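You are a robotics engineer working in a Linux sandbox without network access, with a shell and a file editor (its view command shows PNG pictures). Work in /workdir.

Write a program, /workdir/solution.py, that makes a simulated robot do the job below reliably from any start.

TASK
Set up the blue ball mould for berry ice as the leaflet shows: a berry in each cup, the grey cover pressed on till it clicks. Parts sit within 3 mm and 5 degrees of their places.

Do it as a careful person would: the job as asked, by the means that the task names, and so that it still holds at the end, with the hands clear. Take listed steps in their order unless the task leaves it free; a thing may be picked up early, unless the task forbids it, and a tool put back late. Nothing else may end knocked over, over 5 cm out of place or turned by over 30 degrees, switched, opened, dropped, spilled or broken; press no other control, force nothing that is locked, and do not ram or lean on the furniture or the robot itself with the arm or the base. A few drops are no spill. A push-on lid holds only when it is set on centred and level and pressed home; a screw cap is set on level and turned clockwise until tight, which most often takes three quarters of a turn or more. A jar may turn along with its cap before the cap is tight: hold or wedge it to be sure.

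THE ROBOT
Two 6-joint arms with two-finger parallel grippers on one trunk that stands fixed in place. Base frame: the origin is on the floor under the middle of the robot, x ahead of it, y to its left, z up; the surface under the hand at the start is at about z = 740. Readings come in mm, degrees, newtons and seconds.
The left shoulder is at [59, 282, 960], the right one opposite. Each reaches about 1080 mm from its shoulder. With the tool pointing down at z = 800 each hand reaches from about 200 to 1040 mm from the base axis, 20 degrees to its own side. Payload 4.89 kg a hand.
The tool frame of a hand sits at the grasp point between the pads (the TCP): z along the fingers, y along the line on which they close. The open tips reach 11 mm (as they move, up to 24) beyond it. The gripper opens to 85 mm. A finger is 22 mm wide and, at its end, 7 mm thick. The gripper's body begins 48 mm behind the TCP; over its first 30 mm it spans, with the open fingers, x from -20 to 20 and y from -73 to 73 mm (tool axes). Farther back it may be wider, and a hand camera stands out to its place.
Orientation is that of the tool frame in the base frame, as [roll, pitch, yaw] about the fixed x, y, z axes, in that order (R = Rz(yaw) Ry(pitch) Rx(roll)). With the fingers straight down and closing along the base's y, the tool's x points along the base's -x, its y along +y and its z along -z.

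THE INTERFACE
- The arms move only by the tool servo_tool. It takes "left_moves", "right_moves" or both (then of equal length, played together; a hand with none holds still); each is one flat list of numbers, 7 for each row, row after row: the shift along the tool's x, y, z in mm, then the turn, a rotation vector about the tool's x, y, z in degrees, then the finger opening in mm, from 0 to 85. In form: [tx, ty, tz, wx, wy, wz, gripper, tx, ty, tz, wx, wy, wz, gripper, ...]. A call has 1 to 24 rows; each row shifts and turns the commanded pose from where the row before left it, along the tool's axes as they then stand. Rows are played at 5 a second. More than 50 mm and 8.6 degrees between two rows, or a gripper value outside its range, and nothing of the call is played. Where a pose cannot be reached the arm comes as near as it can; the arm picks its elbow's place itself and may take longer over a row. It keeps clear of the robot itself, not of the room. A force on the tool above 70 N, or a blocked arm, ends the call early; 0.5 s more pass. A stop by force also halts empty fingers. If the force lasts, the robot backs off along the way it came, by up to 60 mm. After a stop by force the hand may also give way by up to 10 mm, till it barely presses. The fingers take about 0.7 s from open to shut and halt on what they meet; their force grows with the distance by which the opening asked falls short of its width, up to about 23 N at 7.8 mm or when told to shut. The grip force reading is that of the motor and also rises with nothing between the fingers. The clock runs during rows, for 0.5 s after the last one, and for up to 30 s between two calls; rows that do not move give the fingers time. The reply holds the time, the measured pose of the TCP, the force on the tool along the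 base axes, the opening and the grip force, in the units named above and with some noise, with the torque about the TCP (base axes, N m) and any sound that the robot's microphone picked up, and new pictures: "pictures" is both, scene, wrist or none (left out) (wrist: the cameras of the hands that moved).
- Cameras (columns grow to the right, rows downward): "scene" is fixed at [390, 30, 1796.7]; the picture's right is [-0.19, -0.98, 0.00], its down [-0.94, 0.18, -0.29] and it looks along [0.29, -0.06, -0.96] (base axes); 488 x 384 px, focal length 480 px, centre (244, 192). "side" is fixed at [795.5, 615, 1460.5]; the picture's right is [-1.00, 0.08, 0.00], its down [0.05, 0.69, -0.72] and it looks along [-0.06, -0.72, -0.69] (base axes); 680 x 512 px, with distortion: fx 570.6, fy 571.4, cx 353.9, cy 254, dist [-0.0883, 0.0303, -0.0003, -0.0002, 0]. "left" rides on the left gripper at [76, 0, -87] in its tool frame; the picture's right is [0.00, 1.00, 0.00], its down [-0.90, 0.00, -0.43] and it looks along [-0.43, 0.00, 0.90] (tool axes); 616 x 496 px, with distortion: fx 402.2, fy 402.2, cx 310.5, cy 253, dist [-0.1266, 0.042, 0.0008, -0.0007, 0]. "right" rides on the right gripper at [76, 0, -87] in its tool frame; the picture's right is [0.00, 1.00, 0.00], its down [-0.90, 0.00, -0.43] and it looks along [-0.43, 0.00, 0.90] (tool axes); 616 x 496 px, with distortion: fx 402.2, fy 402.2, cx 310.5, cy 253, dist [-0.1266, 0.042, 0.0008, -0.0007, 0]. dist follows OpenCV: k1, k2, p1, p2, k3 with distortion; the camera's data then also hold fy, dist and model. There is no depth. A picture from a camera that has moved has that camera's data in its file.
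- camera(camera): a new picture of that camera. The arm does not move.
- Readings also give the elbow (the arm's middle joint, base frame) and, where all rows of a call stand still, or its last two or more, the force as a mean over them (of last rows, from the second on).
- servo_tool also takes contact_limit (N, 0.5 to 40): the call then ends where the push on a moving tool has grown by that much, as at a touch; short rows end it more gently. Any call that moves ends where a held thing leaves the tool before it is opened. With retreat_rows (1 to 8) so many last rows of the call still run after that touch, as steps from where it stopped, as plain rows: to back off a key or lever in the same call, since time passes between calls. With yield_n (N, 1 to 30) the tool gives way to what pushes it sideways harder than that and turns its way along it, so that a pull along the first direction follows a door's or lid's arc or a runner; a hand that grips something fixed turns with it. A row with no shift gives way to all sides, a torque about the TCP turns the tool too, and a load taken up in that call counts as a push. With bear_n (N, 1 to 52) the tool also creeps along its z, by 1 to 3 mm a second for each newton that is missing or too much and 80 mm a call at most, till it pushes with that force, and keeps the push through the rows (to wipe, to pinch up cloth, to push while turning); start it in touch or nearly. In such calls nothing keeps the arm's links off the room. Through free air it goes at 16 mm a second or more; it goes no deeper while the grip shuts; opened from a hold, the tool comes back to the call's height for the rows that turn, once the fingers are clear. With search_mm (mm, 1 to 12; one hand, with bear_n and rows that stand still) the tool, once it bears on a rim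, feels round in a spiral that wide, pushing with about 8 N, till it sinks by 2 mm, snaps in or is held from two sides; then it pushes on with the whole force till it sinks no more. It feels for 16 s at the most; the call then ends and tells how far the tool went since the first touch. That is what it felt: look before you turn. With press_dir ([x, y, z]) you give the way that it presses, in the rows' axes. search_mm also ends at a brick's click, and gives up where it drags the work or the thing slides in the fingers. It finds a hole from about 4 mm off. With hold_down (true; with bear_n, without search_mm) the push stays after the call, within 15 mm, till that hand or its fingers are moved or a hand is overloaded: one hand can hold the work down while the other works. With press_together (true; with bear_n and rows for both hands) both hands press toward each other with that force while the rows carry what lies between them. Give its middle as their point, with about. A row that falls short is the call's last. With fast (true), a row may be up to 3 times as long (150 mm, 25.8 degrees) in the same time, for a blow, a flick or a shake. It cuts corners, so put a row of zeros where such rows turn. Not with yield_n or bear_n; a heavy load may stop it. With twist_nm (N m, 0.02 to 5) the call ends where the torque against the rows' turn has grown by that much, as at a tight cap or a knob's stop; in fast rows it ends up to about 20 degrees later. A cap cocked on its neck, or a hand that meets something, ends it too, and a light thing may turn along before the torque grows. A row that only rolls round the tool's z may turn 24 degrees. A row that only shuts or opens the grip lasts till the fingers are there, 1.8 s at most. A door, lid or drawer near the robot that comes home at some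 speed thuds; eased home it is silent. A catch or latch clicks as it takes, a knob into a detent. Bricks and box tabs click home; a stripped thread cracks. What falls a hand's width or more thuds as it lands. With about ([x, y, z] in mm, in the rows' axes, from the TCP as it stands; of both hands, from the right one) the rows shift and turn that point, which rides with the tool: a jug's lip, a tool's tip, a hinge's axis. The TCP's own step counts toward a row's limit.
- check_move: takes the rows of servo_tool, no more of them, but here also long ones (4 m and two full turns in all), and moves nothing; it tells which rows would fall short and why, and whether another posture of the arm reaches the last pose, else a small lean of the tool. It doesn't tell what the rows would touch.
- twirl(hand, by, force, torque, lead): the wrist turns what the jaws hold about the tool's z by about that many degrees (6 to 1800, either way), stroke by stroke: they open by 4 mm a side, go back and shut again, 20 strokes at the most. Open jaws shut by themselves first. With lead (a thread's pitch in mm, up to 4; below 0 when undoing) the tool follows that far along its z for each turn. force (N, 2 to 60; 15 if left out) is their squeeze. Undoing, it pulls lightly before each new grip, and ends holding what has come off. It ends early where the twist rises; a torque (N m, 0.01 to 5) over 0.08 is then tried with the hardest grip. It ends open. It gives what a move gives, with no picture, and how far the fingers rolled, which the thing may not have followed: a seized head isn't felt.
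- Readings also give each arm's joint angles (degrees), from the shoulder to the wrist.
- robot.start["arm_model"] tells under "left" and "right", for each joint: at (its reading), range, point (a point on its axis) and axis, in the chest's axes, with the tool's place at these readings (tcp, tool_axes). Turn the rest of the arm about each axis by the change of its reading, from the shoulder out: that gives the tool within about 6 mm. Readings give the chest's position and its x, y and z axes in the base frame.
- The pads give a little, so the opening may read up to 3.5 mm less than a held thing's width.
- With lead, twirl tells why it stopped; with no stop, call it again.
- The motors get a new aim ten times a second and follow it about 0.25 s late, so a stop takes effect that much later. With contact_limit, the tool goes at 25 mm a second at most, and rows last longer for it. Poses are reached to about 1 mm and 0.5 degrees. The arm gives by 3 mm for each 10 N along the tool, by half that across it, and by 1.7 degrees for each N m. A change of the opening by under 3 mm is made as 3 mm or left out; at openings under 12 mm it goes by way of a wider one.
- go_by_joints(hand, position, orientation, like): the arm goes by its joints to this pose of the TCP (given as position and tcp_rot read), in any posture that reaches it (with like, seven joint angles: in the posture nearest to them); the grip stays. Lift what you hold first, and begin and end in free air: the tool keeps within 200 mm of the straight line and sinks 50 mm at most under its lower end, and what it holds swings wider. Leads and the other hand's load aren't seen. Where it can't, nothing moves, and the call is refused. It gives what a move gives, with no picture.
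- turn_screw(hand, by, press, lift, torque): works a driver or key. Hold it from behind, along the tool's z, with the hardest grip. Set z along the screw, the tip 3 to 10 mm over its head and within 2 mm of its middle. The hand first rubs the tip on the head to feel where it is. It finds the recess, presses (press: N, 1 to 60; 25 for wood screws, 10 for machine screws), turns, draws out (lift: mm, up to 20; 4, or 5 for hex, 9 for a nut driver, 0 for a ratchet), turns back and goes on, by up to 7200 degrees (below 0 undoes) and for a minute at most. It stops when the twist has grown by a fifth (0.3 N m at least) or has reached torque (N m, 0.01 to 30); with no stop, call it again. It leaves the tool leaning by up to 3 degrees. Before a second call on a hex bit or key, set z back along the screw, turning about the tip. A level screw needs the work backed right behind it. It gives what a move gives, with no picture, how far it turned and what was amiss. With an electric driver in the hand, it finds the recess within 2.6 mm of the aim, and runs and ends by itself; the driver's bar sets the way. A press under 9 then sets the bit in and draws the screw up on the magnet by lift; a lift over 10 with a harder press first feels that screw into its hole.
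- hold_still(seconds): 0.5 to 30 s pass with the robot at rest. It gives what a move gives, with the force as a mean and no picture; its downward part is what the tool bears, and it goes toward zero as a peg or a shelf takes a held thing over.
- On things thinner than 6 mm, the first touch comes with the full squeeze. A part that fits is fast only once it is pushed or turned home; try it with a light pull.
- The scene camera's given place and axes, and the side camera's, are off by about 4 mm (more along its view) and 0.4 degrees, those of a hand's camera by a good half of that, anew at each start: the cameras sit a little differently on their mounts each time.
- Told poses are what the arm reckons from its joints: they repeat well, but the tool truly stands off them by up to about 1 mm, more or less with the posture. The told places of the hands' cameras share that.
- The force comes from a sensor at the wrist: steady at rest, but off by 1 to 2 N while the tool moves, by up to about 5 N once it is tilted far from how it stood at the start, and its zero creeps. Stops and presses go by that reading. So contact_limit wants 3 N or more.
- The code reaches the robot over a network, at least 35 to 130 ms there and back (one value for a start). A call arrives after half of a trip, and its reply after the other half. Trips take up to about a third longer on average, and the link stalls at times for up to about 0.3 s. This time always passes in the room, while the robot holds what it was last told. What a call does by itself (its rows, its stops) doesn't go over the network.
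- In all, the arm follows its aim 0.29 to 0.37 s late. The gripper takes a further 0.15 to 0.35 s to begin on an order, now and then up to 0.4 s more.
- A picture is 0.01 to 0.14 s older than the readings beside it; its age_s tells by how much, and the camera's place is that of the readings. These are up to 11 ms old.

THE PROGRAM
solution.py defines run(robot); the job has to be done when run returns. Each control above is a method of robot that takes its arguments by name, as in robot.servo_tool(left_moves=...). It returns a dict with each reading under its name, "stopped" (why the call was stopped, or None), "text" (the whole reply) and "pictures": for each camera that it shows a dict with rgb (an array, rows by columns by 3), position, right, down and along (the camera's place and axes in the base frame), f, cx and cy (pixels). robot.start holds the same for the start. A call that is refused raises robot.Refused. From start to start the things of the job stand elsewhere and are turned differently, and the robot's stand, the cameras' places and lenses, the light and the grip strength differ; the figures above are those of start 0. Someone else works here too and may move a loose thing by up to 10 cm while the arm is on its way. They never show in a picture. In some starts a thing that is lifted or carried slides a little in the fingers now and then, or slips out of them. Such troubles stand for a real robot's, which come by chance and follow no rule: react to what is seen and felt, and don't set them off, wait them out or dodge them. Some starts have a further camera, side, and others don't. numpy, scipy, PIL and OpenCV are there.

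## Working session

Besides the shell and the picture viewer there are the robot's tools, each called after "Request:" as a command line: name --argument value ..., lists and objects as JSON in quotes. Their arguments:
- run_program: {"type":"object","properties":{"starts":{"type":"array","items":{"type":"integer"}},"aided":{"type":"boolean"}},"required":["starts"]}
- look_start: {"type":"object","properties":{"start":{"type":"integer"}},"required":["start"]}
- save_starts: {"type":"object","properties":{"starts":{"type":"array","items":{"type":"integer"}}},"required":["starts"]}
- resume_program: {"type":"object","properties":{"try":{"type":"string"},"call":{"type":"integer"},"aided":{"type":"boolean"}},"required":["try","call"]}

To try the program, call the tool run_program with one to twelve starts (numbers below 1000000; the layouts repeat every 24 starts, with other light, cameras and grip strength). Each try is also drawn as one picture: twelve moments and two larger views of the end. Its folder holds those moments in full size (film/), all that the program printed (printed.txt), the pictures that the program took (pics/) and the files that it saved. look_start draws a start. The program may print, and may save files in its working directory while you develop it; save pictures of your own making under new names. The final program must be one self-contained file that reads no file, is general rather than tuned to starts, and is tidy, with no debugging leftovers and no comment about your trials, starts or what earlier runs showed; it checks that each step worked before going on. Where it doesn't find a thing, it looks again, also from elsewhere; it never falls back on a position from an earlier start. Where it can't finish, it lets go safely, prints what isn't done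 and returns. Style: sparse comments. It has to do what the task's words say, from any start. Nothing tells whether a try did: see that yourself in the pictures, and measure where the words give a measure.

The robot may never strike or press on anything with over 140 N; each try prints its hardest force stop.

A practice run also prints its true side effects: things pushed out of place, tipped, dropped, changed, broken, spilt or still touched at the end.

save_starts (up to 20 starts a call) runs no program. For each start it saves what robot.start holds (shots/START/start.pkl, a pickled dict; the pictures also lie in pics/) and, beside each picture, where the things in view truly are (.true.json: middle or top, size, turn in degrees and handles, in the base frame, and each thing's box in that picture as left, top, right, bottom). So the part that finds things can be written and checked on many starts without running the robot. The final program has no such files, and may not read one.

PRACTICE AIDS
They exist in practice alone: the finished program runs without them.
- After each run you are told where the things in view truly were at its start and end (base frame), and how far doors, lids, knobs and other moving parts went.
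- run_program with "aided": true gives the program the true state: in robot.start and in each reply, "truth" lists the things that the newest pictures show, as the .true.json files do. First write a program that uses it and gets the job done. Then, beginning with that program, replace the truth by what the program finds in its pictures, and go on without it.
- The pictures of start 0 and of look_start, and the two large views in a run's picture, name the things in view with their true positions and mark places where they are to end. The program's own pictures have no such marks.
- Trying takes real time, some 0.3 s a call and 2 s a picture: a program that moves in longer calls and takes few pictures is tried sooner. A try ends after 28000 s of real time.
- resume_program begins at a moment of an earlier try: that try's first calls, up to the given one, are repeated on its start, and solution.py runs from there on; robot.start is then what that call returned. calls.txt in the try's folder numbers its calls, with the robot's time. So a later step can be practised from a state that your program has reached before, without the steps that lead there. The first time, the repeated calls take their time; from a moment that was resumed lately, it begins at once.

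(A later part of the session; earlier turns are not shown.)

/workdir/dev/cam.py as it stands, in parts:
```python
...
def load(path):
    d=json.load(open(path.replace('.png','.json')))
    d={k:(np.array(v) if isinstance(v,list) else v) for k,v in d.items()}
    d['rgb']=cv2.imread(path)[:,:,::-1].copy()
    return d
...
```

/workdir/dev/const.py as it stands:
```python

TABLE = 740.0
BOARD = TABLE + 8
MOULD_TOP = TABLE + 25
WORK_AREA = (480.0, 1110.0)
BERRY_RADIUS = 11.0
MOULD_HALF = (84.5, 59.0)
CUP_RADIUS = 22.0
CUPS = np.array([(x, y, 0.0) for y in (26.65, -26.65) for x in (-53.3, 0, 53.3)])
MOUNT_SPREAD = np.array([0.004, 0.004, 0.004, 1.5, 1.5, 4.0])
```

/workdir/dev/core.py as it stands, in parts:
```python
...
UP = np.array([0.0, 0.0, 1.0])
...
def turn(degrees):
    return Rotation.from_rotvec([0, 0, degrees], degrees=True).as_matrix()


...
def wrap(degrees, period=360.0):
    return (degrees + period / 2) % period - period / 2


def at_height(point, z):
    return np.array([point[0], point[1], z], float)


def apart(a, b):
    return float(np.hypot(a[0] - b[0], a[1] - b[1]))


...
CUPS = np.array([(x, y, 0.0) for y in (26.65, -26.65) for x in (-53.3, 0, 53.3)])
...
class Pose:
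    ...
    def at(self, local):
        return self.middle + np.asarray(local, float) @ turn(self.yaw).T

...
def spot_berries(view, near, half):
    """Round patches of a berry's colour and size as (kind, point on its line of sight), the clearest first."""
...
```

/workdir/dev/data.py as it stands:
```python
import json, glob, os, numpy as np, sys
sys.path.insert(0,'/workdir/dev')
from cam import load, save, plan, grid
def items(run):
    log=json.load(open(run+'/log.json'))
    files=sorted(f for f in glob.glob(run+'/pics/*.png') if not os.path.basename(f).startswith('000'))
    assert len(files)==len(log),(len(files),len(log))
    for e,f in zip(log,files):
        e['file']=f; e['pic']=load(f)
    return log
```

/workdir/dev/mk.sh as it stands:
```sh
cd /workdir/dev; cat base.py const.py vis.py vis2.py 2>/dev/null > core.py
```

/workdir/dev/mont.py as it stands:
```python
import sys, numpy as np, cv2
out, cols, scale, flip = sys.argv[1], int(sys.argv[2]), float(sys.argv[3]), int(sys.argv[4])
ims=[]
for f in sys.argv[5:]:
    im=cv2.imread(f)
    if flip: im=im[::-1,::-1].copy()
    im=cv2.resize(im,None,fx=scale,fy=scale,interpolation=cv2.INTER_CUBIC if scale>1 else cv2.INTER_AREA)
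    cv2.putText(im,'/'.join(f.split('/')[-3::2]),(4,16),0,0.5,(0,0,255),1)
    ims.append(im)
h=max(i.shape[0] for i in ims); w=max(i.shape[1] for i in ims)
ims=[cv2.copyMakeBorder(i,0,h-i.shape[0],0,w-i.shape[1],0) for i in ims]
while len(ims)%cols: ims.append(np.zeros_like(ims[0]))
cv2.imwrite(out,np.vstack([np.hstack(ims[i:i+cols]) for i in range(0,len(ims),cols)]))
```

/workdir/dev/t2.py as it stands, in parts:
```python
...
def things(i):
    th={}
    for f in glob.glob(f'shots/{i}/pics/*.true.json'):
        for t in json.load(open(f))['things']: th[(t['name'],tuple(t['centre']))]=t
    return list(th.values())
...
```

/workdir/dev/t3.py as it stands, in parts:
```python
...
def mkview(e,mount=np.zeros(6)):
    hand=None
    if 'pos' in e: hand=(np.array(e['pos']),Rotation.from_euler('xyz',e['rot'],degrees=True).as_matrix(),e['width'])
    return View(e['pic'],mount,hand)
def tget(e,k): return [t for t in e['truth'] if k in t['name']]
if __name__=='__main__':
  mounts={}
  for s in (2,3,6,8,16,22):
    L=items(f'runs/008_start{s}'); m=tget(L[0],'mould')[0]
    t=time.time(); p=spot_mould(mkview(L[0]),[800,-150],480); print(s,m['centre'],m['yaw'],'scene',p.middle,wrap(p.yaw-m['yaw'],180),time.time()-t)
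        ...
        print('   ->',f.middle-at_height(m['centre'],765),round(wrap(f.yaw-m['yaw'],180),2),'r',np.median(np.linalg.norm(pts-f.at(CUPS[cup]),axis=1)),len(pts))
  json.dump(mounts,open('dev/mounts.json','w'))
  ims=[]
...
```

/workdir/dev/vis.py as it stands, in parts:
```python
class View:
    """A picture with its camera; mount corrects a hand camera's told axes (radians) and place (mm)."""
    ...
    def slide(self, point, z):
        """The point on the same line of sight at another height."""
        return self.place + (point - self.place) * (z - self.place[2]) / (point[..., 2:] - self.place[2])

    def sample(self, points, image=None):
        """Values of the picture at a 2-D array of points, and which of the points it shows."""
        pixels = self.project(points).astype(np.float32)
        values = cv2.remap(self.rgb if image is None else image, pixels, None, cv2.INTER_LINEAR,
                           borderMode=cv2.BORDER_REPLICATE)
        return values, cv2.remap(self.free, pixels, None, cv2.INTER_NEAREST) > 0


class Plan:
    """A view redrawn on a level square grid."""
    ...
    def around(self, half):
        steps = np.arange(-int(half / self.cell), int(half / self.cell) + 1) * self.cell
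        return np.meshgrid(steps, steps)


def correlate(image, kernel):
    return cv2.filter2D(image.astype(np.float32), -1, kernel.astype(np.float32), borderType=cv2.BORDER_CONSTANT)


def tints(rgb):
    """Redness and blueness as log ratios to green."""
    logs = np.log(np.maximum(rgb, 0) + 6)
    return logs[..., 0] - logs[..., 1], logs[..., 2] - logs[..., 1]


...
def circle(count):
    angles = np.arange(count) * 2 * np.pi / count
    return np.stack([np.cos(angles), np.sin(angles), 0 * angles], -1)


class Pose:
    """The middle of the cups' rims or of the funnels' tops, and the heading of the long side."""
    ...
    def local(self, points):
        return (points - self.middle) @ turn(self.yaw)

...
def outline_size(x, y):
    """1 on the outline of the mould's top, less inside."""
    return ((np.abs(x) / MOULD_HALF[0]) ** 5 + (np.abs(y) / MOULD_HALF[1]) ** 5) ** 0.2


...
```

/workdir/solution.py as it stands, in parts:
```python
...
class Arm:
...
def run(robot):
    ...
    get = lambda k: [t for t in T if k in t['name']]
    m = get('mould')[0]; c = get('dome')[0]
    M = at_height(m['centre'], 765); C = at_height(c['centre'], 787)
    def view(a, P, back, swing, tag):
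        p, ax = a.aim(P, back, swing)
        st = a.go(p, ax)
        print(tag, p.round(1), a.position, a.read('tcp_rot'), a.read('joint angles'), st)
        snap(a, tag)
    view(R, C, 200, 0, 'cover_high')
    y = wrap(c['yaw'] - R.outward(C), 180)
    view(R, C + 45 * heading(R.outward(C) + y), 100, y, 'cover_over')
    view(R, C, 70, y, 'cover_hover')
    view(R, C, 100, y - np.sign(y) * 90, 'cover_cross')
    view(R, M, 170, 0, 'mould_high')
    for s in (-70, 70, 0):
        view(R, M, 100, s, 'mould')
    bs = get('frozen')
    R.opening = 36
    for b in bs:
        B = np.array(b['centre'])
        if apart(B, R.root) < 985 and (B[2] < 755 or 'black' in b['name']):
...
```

View /workdir/v/a.png

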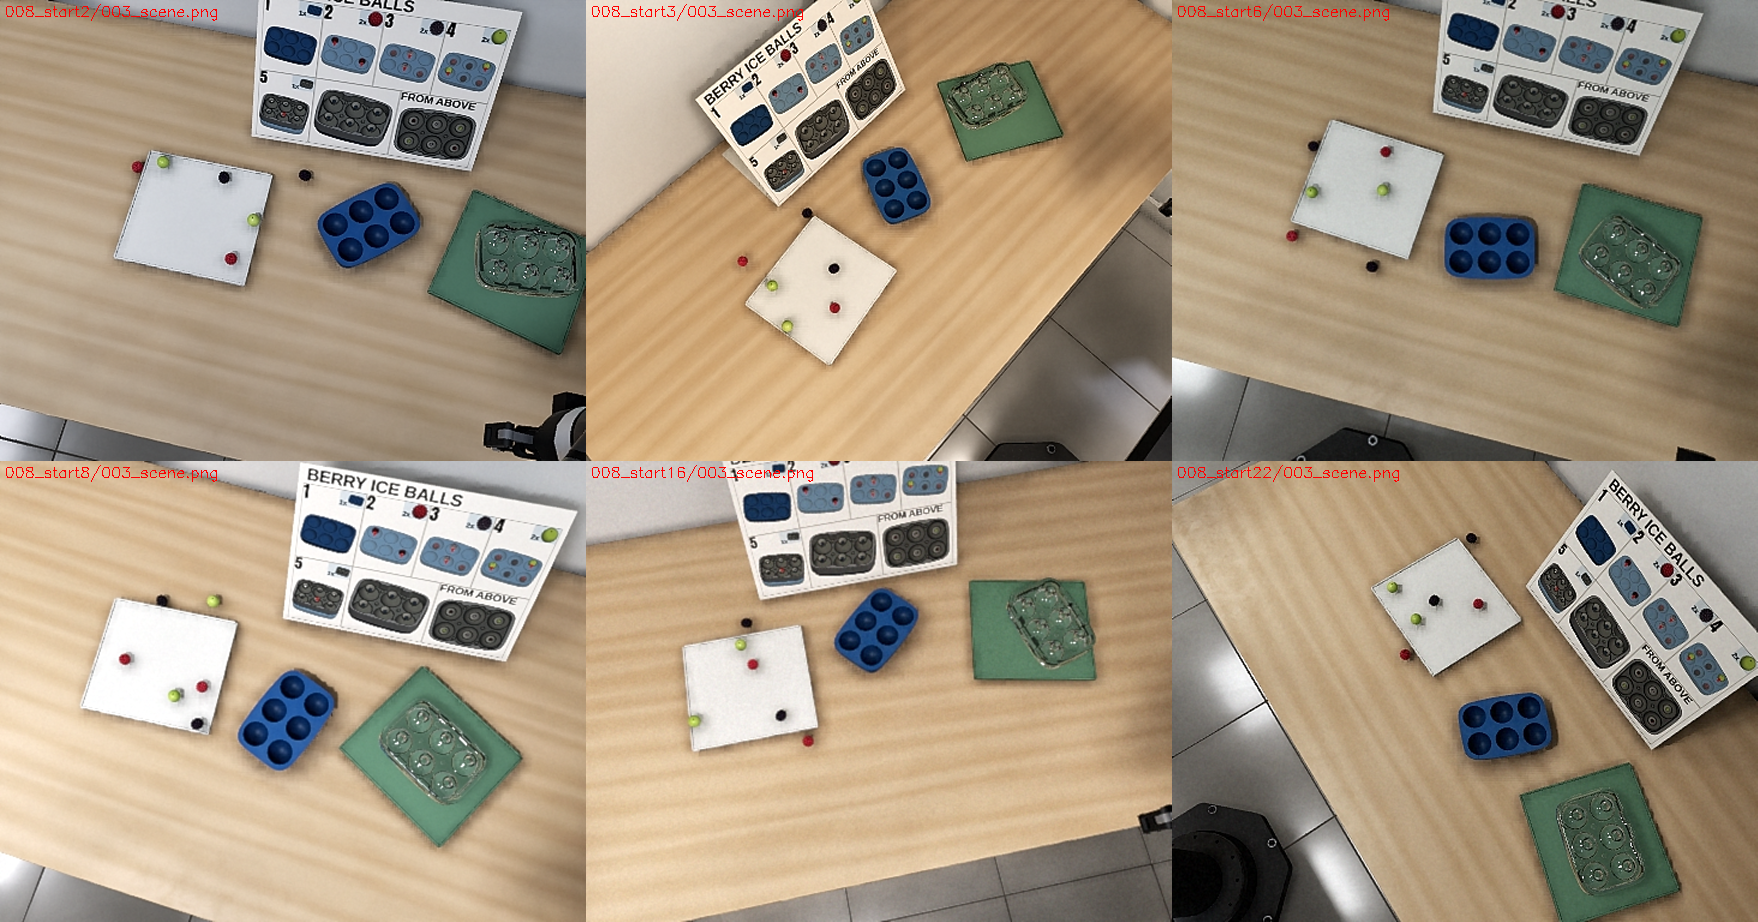

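View /workdir/v/b.png

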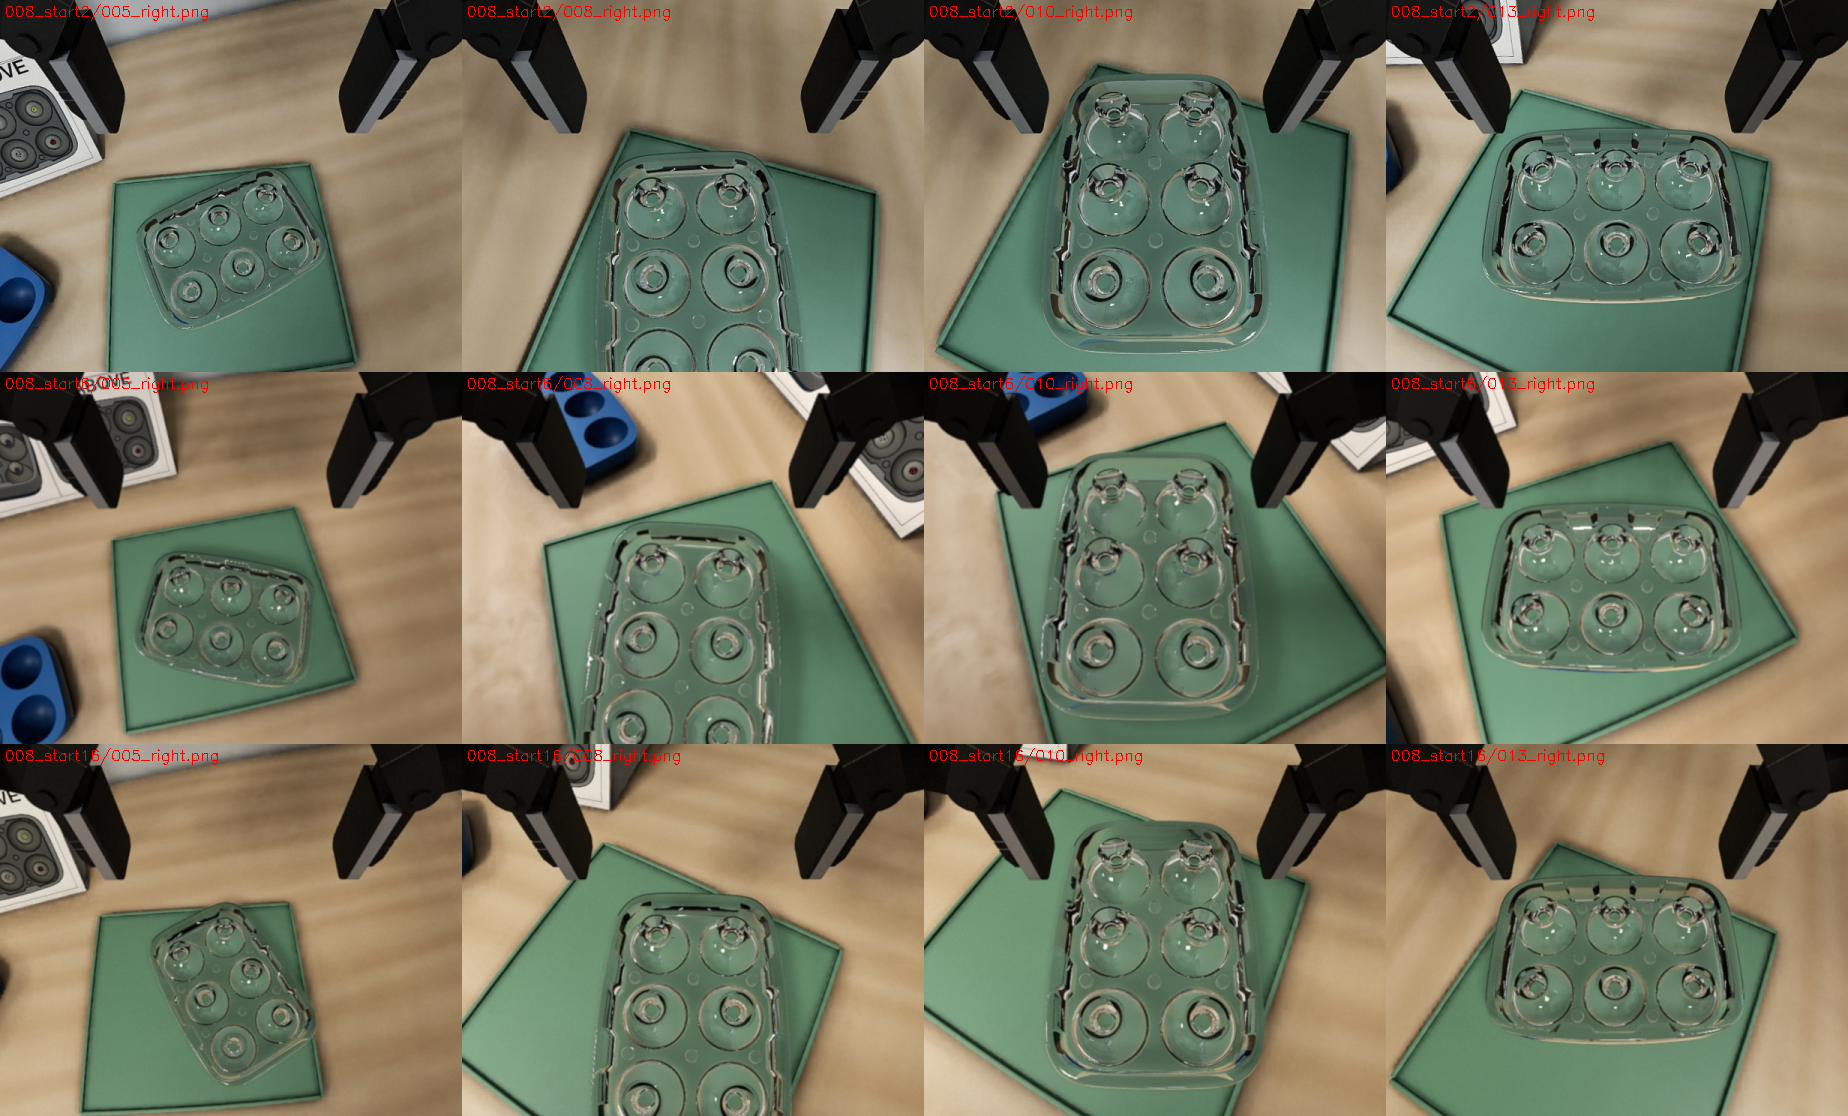

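```bash
cd /workdir && cat > dev/t6.py <<'E'
from t3 import *
mounts=json.load(open('dev/mounts.json'))
D=[]
for s in (2,3,6,8,16,22):
    L=items(f'runs/008_start{s}'); c=tget(L[0],'dome')[0]
    for e in L:
        if e['tag'].startswith('cover'): D.append((s,e['tag'],mkview(e,np.array(mounts[str(s)])),Pose(at_height(c['centre'],787),c['yaw'])))
def polar(view,pose,dz,radii):
    rays=np.tile(circle(72),(6,1)); cup=np.repeat(np.arange(6),72)
    P=pose.at(CUPS[cup,None]+rays[:,None]*radii[:,None]+[0,0,dz])
    rgb,seen=view.sample(P)
    g=np.log(rgb.sum(-1)+20).reshape(6,72,-1)
    gr=np.gradient(g,radii,axis=2); gt=(np.roll(g,1,1)-np.roll(g,-1,1))/(2*np.radians(5)*radii)
    sc=(gr**2-gt**2)/(gr**2+gt**2+0.04**2)
    seen=seen.reshape(6,72,-1)
    return (sc*seen).sum((0,1))/seen.sum((0,1))
if __name__=='__main__':
    radii=np.arange(2,28,0.25); zs=np.arange(-42,6,1.0)
    ims=[]
    for tags in (('cover_high',),('cover_hover','cover_cross','cover_over')):
        A=np.mean([[polar(v,p,dz,radii) for dz in zs] for s,t,v,p in D if t in tags],0)
        im=cv2.applyColorMap(np.clip(A[::-1]/A.max()*255,0,255).astype(np.uint8),cv2.COLORMAP_JET)
        im=cv2.resize(im,None,fx=6,fy=14,interpolation=cv2.INTER_NEAREST)
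        for r in range(4,28,2): cv2.putText(im,str(r),(int((r-2)/0.25*6),12),0,0.4,(255,255,255))
        for z in range(-40,6,4): cv2.putText(im,str(787+z),(0,int((5-z)*14+10)),0,0.4,(255,255,255))
        ims.append(im); print(A.max())
    cv2.imwrite('v/a.png',np.hstack(ims))
E
python3 dev/t6.py
```

```text
0.6409010929760172
0.6312450418255021
```

View /workdir/v/a.png

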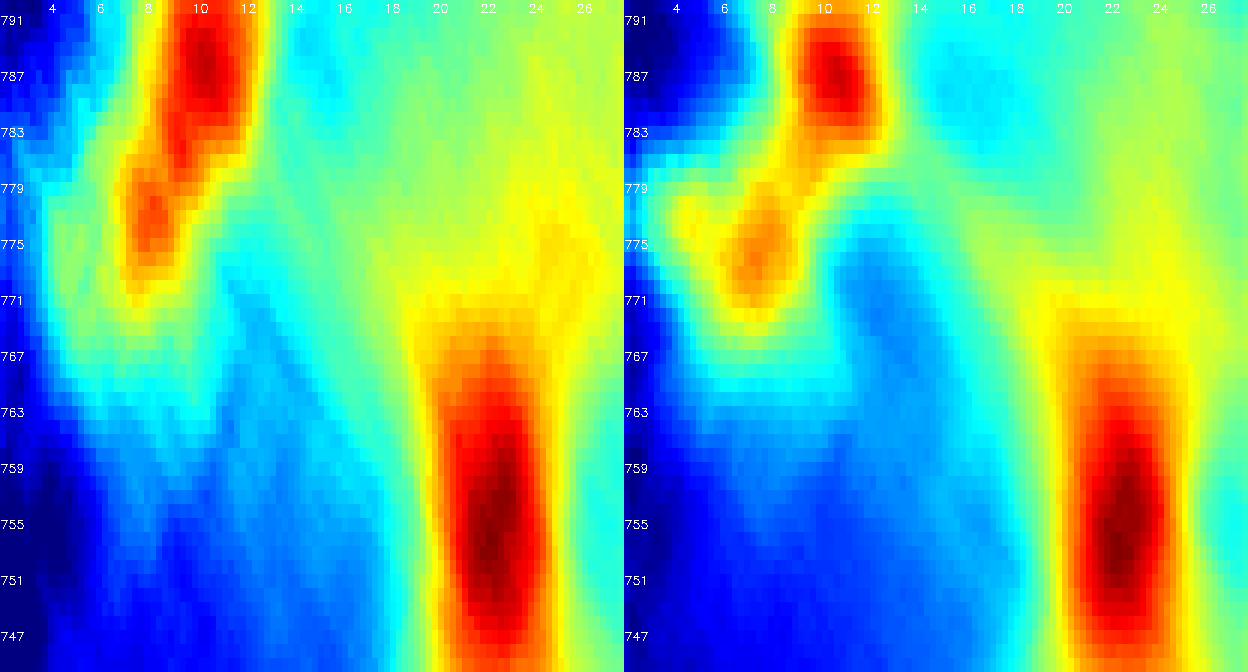

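```bash
cd /workdir && cat >> dev/const.py <<'E'
COVER_HEIGHT = 39.0
COVER_RINGS = ((22.4, -32.5), (10.5, 0.0), (7.6, -12.0))  # radius and height of dome foot, funnel top, funnel neck
E
cat > dev/vis3.py <<'E'


def spot_cover(view, near, half, avoid=None):
    """The clear cover shows only by its edges: looks for its rings, six times over."""
    cell = max(1.0, half / 260)
    domes = 0
    for radius, height in COVER_RINGS[:2]:
        plan = Plan(view, near + height * UP, half, cell)
        grey = cv2.GaussianBlur(np.log(plan.rgb.sum(-1) + 20), None, 0.6)
        slope = (np.gradient(grey, axis=1) + 1j * np.gradient(grey, axis=0)) / cell
        grain = slope ** 2 / (np.abs(slope) ** 2 + 0.03 ** 2) * plan.seen
        x, y = plan.around(radius + 5)
        ring = np.exp(-0.5 * ((np.hypot(x, y) - radius) / 1.5) ** 2)
        ring = ring / ring.sum() * np.exp(2j * np.arctan2(y, x))
        domes = domes + np.clip(correlate(grain.real, ring.real) + correlate(grain.imag, ring.imag), 0, 0.5) / 2
    if avoid is not None:
        domes[outline_size(*np.moveaxis(avoid.local(view.slide(plan.points, MOULD_TOP))[..., :2], -1, 0)) < 1] = 0
    best = (0.0, None)
    for yaw in range(0, 180, 2):
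        shifts = np.round(CUPS @ turn(yaw).T / cell).astype(int)
        score = sum(np.roll(domes, (-dy, -dx), axis=(0, 1)) for dx, dy, _ in shifts) / len(CUPS)
        peak = np.unravel_index(score.argmax(), score.shape)
        if score[peak] > best[0]:
            best = (score[peak], Pose(plan.points[peak], yaw))
    return best[1], best[0]


def ring_scores(view, pose):
    """For each ring of each dome, how well the picture's edges run along it, and how much of it is seen."""
    radius, height = np.array(COVER_RINGS).T[:, :, None, None, None]
    rays = circle(48)[:, None]
    radii = radius + np.arange(-1.5, 1.6, 0.5)[:, None]
    points = pose.at(CUPS[:, None, None, None] + rays * radii + height * UP)
    rgb, seen = view.sample(points.reshape(-1, points.shape[-2], 3))
    grey, seen = np.log(rgb.sum(-1) + 20).reshape(points.shape[:-1]), seen.reshape(points.shape[:-1])
    across = np.gradient(grey, 0.5, axis=-1)
    along = (np.roll(grey, 1, axis=-2) - np.roll(grey, -1, axis=-2)) / (radii[..., 0] * 4 * np.pi / 48)
    weight = seen * np.hanning(9)[1:-1] / (48 * 4)
    return ((across ** 2 - along ** 2) / (across ** 2 + along ** 2 + 0.05 ** 2) * weight).sum((-2, -1)), weight.sum((-2, -1))


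def fit_cover(view, pose):
    """The pose that fits the cover's rings near a guess, or None where they don't show there."""
    def moved(p):
        return Pose(view.slide(pose.middle + at_height(p, 0), pose.middle[2] + 3 * p[2]), pose.yaw + p[3])

    fits = [minimize(lambda p: -ring_scores(view, moved(p))[0].mean(), [0, 0, rise, 0], method="Nelder-Mead",
                     options={"initial_simplex": np.vstack([np.zeros(4), 1.5 * np.eye(4)]) + [0, 0, rise, 0], "xatol": 0.03})
            for rise in (-2, 0, 2)]
    best = moved(min(fits, key=lambda fit: fit.fun).x)
    scores, seen = ring_scores(view, best)
    return best, scores.sum(0) / seen.sum(0), seen.mean()
E
sed -i 's/vis2.py/vis2.py vis3.py/' dev/mk.sh; sh dev/mk.sh
cat > dev/t7.py <<'E'
from t6 import *
for s,t,v,p in D:
    t0=time.time(); q,sc=spot_cover(v,at_height(p.middle+[40,-30,0],785),200); t1=time.time()
    f,rs,seen=fit_cover(v,q)
    print(s,t[6:].ljust(6),round(float(sc),2),(q.middle-p.middle)[:2],wrap(q.yaw-p.yaw,180),'|',f.middle-p.middle,round(wrap(f.yaw-p.yaw,180),2),rs,round(seen,2),round(t1-t0,1),round(time.time()-t1,1))
for s in (2,3,6,8,16,22):
    L=items(f'runs/008_start{s}'); c=tget(L[0],'dome')[0]; m=tget(L[0],'mould')[0]
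    v=mkview(L[0]); t0=time.time(); q,sc=spot_cover(v,np.array([800,-200,785.]),520,Pose(at_height(m['centre'],765),m['yaw']))
    print(s,'scene',round(float(sc),2),q.middle[:2]-c['centre'][:2],wrap(q.yaw-c['yaw'],180),time.time()-t0)
E
python3 dev/t7.py
```

```text
2 high   0.48 [1. 0.] 1.0 | [0.26 0.68 0.9 ] 0.12 [0.75 0.7  0.54] 1.0 0.1 0.4
2 over   0.39 [0. 0.] 1.0 | [ 0.32  0.2  -0.4 ] 0.32 [0.73 0.69 0.59] 0.85 0.1 0.3
2 hover  0.37 [0. 0.] 1.0 | [ 0.24  0.58 -0.3 ] 0.27 [0.67 0.63 0.48] 1.0 0.1 0.4
2 cross  0.4 [1. 1.] 1.0 | [0.31 0.95 0.85] 0.23 [0.65 0.64 0.52] 1.0 0.1 0.3
3 high   0.47 [-1. -1.] 1.0 | [-2.02 -0.07  3.84] 0.33 [0.7  0.67 0.59] 1.0 0.1 0.4
3 over   0.43 [-2. -1.] 1.0 | [-1.74 -0.82 -0.74] 0.58 [0.72 0.69 0.58] 0.93 0.1 0.3
3 hover  0.38 [-2. -1.] 1.0 | [-1.89 -0.25  0.19] 0.19 [0.64 0.64 0.48] 1.0 0.1 0.3
3 cross  0.39 [-1. -1.] 1.0 | [-1.53 -0.07  0.48] 0.23 [0.65 0.62 0.5 ] 1.0 0.1 0.4
6 high   0.47 [0. 0.] -1.0 | [-1.21 -0.09  3.71] -0.68 [0.62 0.63 0.52] 1.0 0.1 0.3
6 over   0.41 [-1.  1.] -1.0 | [-0.89  0.26  0.63] -0.41 [0.68 0.66 0.55] 0.9 0.1 0.3
6 hover  0.38 [0. 1.] -1.0 | [-0.67  0.34  0.87] -0.26 [0.57 0.59 0.46] 1.0 0.1 0.3
6 cross  0.39 [1. 0.] -1.0 | [-0.44 -0.01  0.99] -0.47 [0.62 0.6  0.46] 1.0 0.1 0.3
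8 high   0.48 [ 0. -2.] -1.0 | [-0.66 -1.77  1.95] -0.35 [0.69 0.68 0.52] 1.0 0.1 0.3
8 over   0.4 [ 0. -1.] -1.0 | [-0.47 -0.96  0.03] 0.08 [0.69 0.68 0.57] 0.87 0.1 0.4
8 hover  0.39 [ 0. -1.] 1.0 | [-0.38 -1.59  0.38] -0.56 [0.61 0.62 0.44] 1.0 0.1 0.3
8 cross  0.41 [ 1. -2.] -1.0 | [-0.95 -0.98  1.56] -0.34 [0.64 0.62 0.49] 1.0 0.1 0.3
16 high   0.45 [2. 1.] -1.0 | [1.76 0.86 2.88] -0.03 [0.68 0.61 0.53] 1.0 0.1 0.3
16 over   0.42 [3. 0.] -1.0 | [ 2.23 -0.09  0.31] -0.16 [0.71 0.66 0.56] 0.93 0.1 0.3
16 hover  0.37 [3. 0.] 1.0 | [2.05 0.41 0.25] -0.16 [0.62 0.59 0.46] 1.0 0.1 0.3
16 cross  0.4 [2. 0.] -1.0 | [1.6  0.56 0.65] -0.37 [0.64 0.62 0.47] 1.0 0.1 0.3
22 high   0.49 [ 2. -2.] 0.0 | [ 0.41 -2.05  3.96] 0.35 [0.7  0.67 0.57] 1.0 0.1 0.3
22 over   0.41 [ 2. -1.] 0.0 | [ 0.85 -1.81  0.4 ] 0.6 [0.7  0.69 0.56] 0.91 0.1 0.3
22 hover  0.38 [ 1. -1.] 0.0 | [ 0.23 -1.82  0.15] 0.35 [0.63 0.61 0.49] 1.0 0.1 0.4
22 cross  0.41 [ 1. -2.] 0.0 | [ 0.57 -2.05  0.62] 0.28 [0.66 0.63 0.51] 1.0 0.1 0.3
2 scene 0.23 [ 5. -1.] 1.0 0.1986832618713379
3 scene 0.22 [  3. -12.] 1.0 0.17162775993347168
6 scene 0.33 [-1.  2.] -1.0 0.16104578971862793
8 scene 0.3 [6. 1.] 1.0 0.1555492877960205
16 scene 0.21 [14. -8.] -1.0 0.1685657501220703
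22 scene 0.35 [ 2. 13.] 0.0 0.16117167472839355
```

```bash
cd /workdir && cat > dev/t8.py <<'E'
from t3 import *
from t2 import things
import pickle
def stats(v,th,name):
    wb=[t for t in th if 'white' in t['name']]
    if not wb: return
    wb=wb[0]; B=Pose(at_height(wb['centre'],748),wb['yaw'])
    pl=Plan(v,at_height(wb['centre'],744),260,2.0); rgb=cv2.GaussianBlur(pl.rgb,None,0.7); red,blue=tints(rgb); w=red-blue
    l=np.abs(B.local(pl.points)[...,:2])-[120,110]; d=l.max(-1)
    ok=pl.seen.copy()
    for t in th:
        r=np.linalg.norm(pl.points[...,:2]-t['centre'][:2],axis=-1)
        if 'frozen' in t['name']: ok&=r>26
        elif 'mould' in t['name']: ok&=r>115
        elif 'green' in t['name']: ok&=r>170
    white=ok&(d<-8); wood=ok&(d>10)&(d<100)&(pl.points[...,0]<900)
    if white.sum()<300 or wood.sum()<300: return
    r2,b2=tints(v.rgb[::4,::4]); plain=(v.free[::4,::4]>0)&(r2<0.5)&(r2>-0.05)&(b2>-0.6)&(v.rgb[::4,::4].max(-1)>0.4*v.white)
    ref=np.percentile((r2-b2)[plain],80)
    a=np.percentile(w[white],[50,99]); b=np.percentile(w[wood],[2,50]); lv=np.median(rgb[white])/np.percentile(rgb.max(-1)[wood],[50,98])
    R.append([*a,*b,ref,*lv]); N.append(name)
R=[];N=[]
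for i in range(24):
    s=pickle.load(open(f'shots/{i}/start.pkl','rb')); th=things(i)
    for cam in ('left','right'):
        hand=(np.array(s[cam+'_position']),Rotation.from_euler('xyz',s[cam+'_tcp_rot'],degrees=True).as_matrix(),85)
        stats(View(s['pictures'][cam],hand=hand),th,f'{i}{cam}')
for s in (2,3,6,8,16,22):
    L=items(f'runs/008_start{s}')
    for e in L:
        if e['tag'].startswith('berry'): stats(mkview(e),L[0]['truth'],f"{s}{e['tag']}")
R=np.array(R); print(len(R)); print('white50 white99 wood2 wood50 ref bright'); print(np.percentile(R,[0,5,50,95,100],axis=0))
print('rel'); print(np.percentile(R[:,:4]-R[:,4:5],[0,5,50,95,100],axis=0))
print('ratio'); print(np.percentile(R[:,:4]/R[:,4:5],[0,5,50,95,100],axis=0))
for k in np.argsort(R[:,2]-R[:,1])[:6]: print(N[k],R[k])
E
python3 dev/t8.py
python3 - <<'E'
import sys; sys.path.insert(0,'/workdir/dev')
from data import *
import subprocess
fs=[]
for s in (2,3,6,8,16,22):
    L=items(f'runs/008_start{s}')
    fs+=[e['file'] for e in L if e['tag']=='berry' and e['side']=='right'][:3]+[L[-1]['file']]
subprocess.run(['python3','dev/mont.py','v/b.png','5','0.6','1']+fs)
E
```

```text
40
white50 white99 wood2 wood50 ref bright
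[[-0.07 -0.05  0.1   0.14  0.24  0.98  0.89]
 [-0.03 -0.02  0.17  0.22  0.3   1.    0.94]
 [ 0.02  0.05  0.28  0.36  0.4   1.09  1.02]
 [ 0.08  0.4   0.38  0.44  0.49  1.18  1.08]
 [ 0.11  0.53  0.4   0.48  0.51  1.24  1.12]]
rel
[[-0.42 -0.42 -0.19 -0.12]
 [-0.41 -0.39 -0.16 -0.09]
 [-0.38 -0.36 -0.11 -0.06]
 [-0.31  0.08 -0.08 -0.01]
 [-0.25  0.28 -0.07  0.  ]]
ratio
[[-0.28 -0.18  0.4   0.6 ]
 [-0.1  -0.05  0.54  0.74]
 [ 0.04  0.13  0.73  0.86]
 [ 0.17  1.25  0.82  0.98]
 [ 0.22  2.16  0.82  1.01]]
8right [-0.07  0.53  0.13  0.18  0.24  1.    0.96]
7right [-0.    0.47  0.24  0.29  0.35  1.1   1.03]
11right [-0.02  0.4   0.21  0.26  0.32  1.1   1.04]
14right [0.05 0.32 0.34 0.4  0.47 1.1  1.01]
5left [0.03 0.25 0.33 0.42 0.42 1.12 0.97]
4right [-0.01 -0.    0.1   0.14  0.24  1.11  1.07]
```

View /workdir/v/b.png

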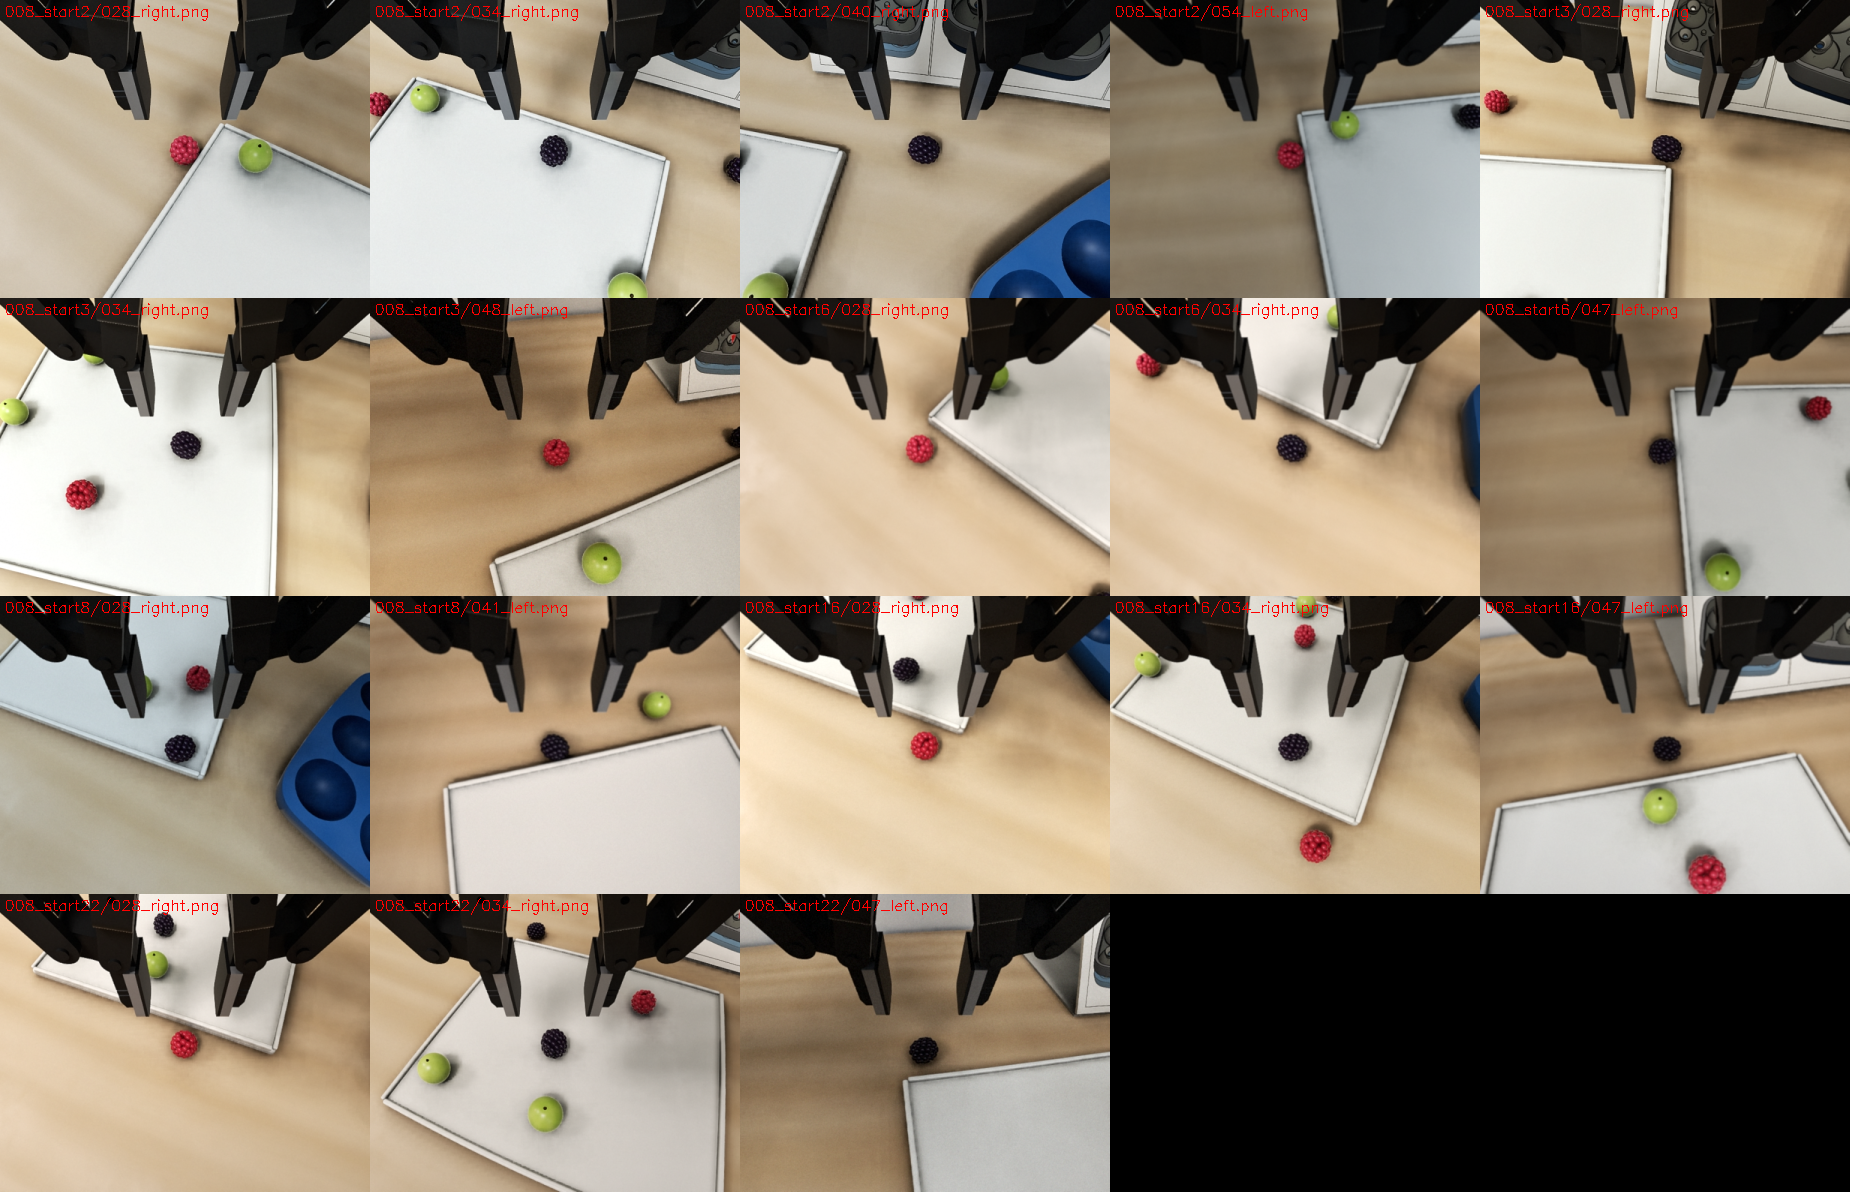

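```bash
cd /workdir && cat > dev/t9.py <<'E'
from t3 import *
from t2 import things
import pickle
def allviews():
    for i in range(24):
        s=pickle.load(open(f'shots/{i}/start.pkl','rb')); th=things(i)
        for cam,p in s['pictures'].items():
            if cam=='side': continue
            hand=None
            if cam in('left','right'): hand=(np.array(s[cam+'_position']),Rotation.from_euler('xyz',s[cam+'_tcp_rot'],degrees=True).as_matrix(),85)
            yield f'{i}{cam}',View(p,hand=hand),th
    for s in (2,3,6,8,16,22):
        L=items(f'runs/008_start{s}')
        for e in L: yield f"{s}{e['tag']}",mkview(e),L[0]['truth']
if __name__=='__main__':
  F=[]
  for name,v,th in allviews():
    bs=[t for t in th if 'frozen' in t['name']]
    for kind,p,sc in spot_berries(v,[800,-150],520):
        ok=any(kind in t['name'] and apart(v.slide(p,t['centre'][2]),np.array(t['centre']))<19 for t in bs)
        pl=Plan(v,p,22,1.0); d=np.linalg.norm(pl.points-p,axis=-1); core=d<8; halo=(d>15.5)&(d<21)
        m=pl.rgb[core].mean(0); md=np.median(pl.rgb[core],0); r,b=tints(md); hb=np.percentile(pl.rgb[halo].max(-1),70)
        F.append((name,kind,ok,p,[sc,r,b,md.max()/v.white,md.max()/hb,(pl.rgb.max(-1)<0.45*hb)[halo].mean(),pl.seen[halo].mean(),hb/v.white]))
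  pickle.dump(F,open('v/F.pkl','wb'))
  print('score red blue lev/white lev/halo darkhalo seen halo/white')
  for kind in('raspberry','blackberry','gooseberry'):
    for sc in (True,False):
      for ok in (True,False):
        A=np.array([f[4] for f in F if f[1]==kind and f[2]==ok and ('scene' in f[0])==sc])
        if len(A): print(kind,'scene' if sc else 'wrist',ok,len(A)); print(np.percentile(A,[0,5,95,100],axis=0))
E
python3 dev/t9.py; python3 -c "
import json
for t in json.load(open('/workdir/runs/008_start2/log.json'))[0]['truth']: print(t)"
```

```text
score red blue lev/white lev/halo darkhalo seen halo/white
raspberry scene True 60
[[0.9  1.2  0.11 0.33 0.43 0.   1.   0.72]
 [0.98 1.28 0.15 0.44 0.47 0.   1.   0.77]
 [1.   1.69 0.43 0.72 0.81 0.13 1.   1.06]
 [1.   1.78 0.51 0.74 0.87 0.16 1.   1.1 ]]
raspberry scene False 2
[[0.61 1.23 0.23 0.44 0.4  0.02 0.58 1.02]
 [0.63 1.24 0.23 0.44 0.4  0.03 0.6  1.02]
 [0.98 1.45 0.27 0.46 0.45 0.07 0.98 1.09]
 [1.   1.47 0.27 0.46 0.45 0.08 1.   1.09]]
raspberry wrist True 104
[[0.58 1.14 0.08 0.34 0.37 0.   0.38 0.68]
 [0.85 1.32 0.27 0.45 0.52 0.   0.61 0.74]
 [1.   1.68 0.44 0.79 0.91 0.15 1.   1.08]
 [1.   1.77 0.49 0.83 0.97 0.4  1.   1.17]]
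blackberry scene True 60
[[ 0.67 -0.05  0.14  0.04  0.05  0.    1.    0.7 ]
 [ 0.74  0.15  0.2   0.05  0.06  0.    1.    0.76]
 [ 1.    0.47  0.53  0.11  0.12  0.02  1.    1.05]
 [ 1.    0.51  0.56  0.12  0.13  0.03  1.    1.09]]
blackberry scene False 186
[[ 0.55 -0.08 -0.09  0.01  0.02  0.    0.6   0.09]
 [ 0.56 -0.05 -0.07  0.02  0.05  0.    0.67  0.28]
 [ 0.86  0.09  0.1   0.31  0.77  0.58  1.    1.08]
 [ 1.    0.16  0.22  0.35  1.82  0.62  1.    1.13]]
blackberry wrist True 109
[[0.6  0.01 0.17 0.05 0.07 0.   0.51 0.62]
 [0.8  0.12 0.22 0.06 0.08 0.   0.61 0.71]
 [1.   0.35 0.53 0.14 0.16 0.2  1.   1.07]
 [1.   0.41 0.59 0.16 0.17 0.4  1.   1.14]]
blackberry wrist False 146
[[ 0.55 -0.09 -0.07  0.04  0.06  0.    0.21  0.27]
 [ 0.56 -0.06 -0.07  0.15  0.26  0.    0.39  0.37]
 [ 0.78  0.05  0.04  0.35  0.76  0.59  1.    1.03]
 [ 0.99  0.08  0.05  0.36  0.96  0.64  1.    1.15]]
gooseberry scene True 60
[[ 1.   -0.24 -0.93  0.47  0.75  0.    1.    0.57]
 [ 1.   -0.18 -0.86  0.72  0.81  0.    1.    0.74]
 [ 1.   -0.06 -0.58  0.98  1.14  0.05  1.    1.06]
 [ 1.   -0.02 -0.56  1.    1.23  0.07  1.    1.07]]
gooseberry scene False 1
[[ 1.   -0.12 -0.82  0.68  0.67  0.01  1.    1.02]
 [ 1.   -0.12 -0.82  0.68  0.67  0.01  1.    1.02]
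 [ 1.   -0.12 -0.82  0.68  0.67  0.01  1.    1.02]
 [ 1.   -0.12 -0.82  0.68  0.67  0.01  1.    1.02]]
gooseberry wrist True 110
[[ 0.65 -0.24 -1.06  0.54  0.54  0.    0.57  0.58]
 [ 0.76 -0.2  -1.    0.69  0.73  0.    0.61  0.74]
 [ 1.   -0.06 -0.64  0.97  1.18  0.15  1.    1.07]
 [ 1.   -0.04 -0.58  1.04  1.25  0.34  1.    1.16]]
{'name': 'blue ball mould', 'centre': [773.0, -262.0, 753.0], 'size': [169.0, 118.0, 25.0], 'yaw': -49.0, 'tilt': 0, 'foot_top_z': [740.0, 765.0]}
{'name': 'frozen raspberry', 'centre': [798.0, 179.0, 751.0], 'size': [22.0, 21.0, 22.0], 'yaw': 12.0, 'tilt': 0, 'foot_top_z': [740.0, 762.0]}
{'name': 'frozen raspberry', 'centre': [658.0, -38.0, 759.0], 'size': [22.0, 21.0, 22.0], 'yaw': 108.0, 'tilt': 0, 'foot_top_z': [748.0, 770.0]}
{'name': 'frozen blackberry', 'centre': [809.0, 14.0, 758.0], 'size': [21.0, 20.0, 24.0], 'yaw': 112.0, 'tilt': 99, 'foot_top_z': [746.0, 769.0]}
{'name': 'frozen blackberry', 'centre': [849.0, -130.0, 750.0], 'size': [21.0, 20.0, 24.0], 'yaw': -6.0, 'tilt': 99, 'foot_top_z': [738.0, 761.0]}
{'name': 'frozen gooseberry', 'centre': [814.0, 132.0, 760.0], 'size': [23.0, 22.0, 24.0], 'yaw': -173.0, 'tilt': 0, 'foot_top_z': [748.0, 772.0]}
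{'name': 'frozen gooseberry', 'centre': [737.0, -59.0, 760.0], 'size': [23.0, 22.0, 24.0], 'yaw': -40.0, 'tilt': 4, 'foot_top_z': [747.0, 773.0]}
{'name': 'grey dome cover', 'centre': [767.0, -543.0, 767.0], 'size': [174.0, 122.0, 39.0], 'yaw': -85.0, 'tilt': 0, 'foot_top_z': [748.0, 787.0]}
{'name': 'green cover board', 'centre': [753.0, -528.0, 745.0], 'size': [240.0, 220.0, 11.0], 'yaw': -105.0, 'tilt': 0, 'foot_top_z': [740.0, 751.0]}
```

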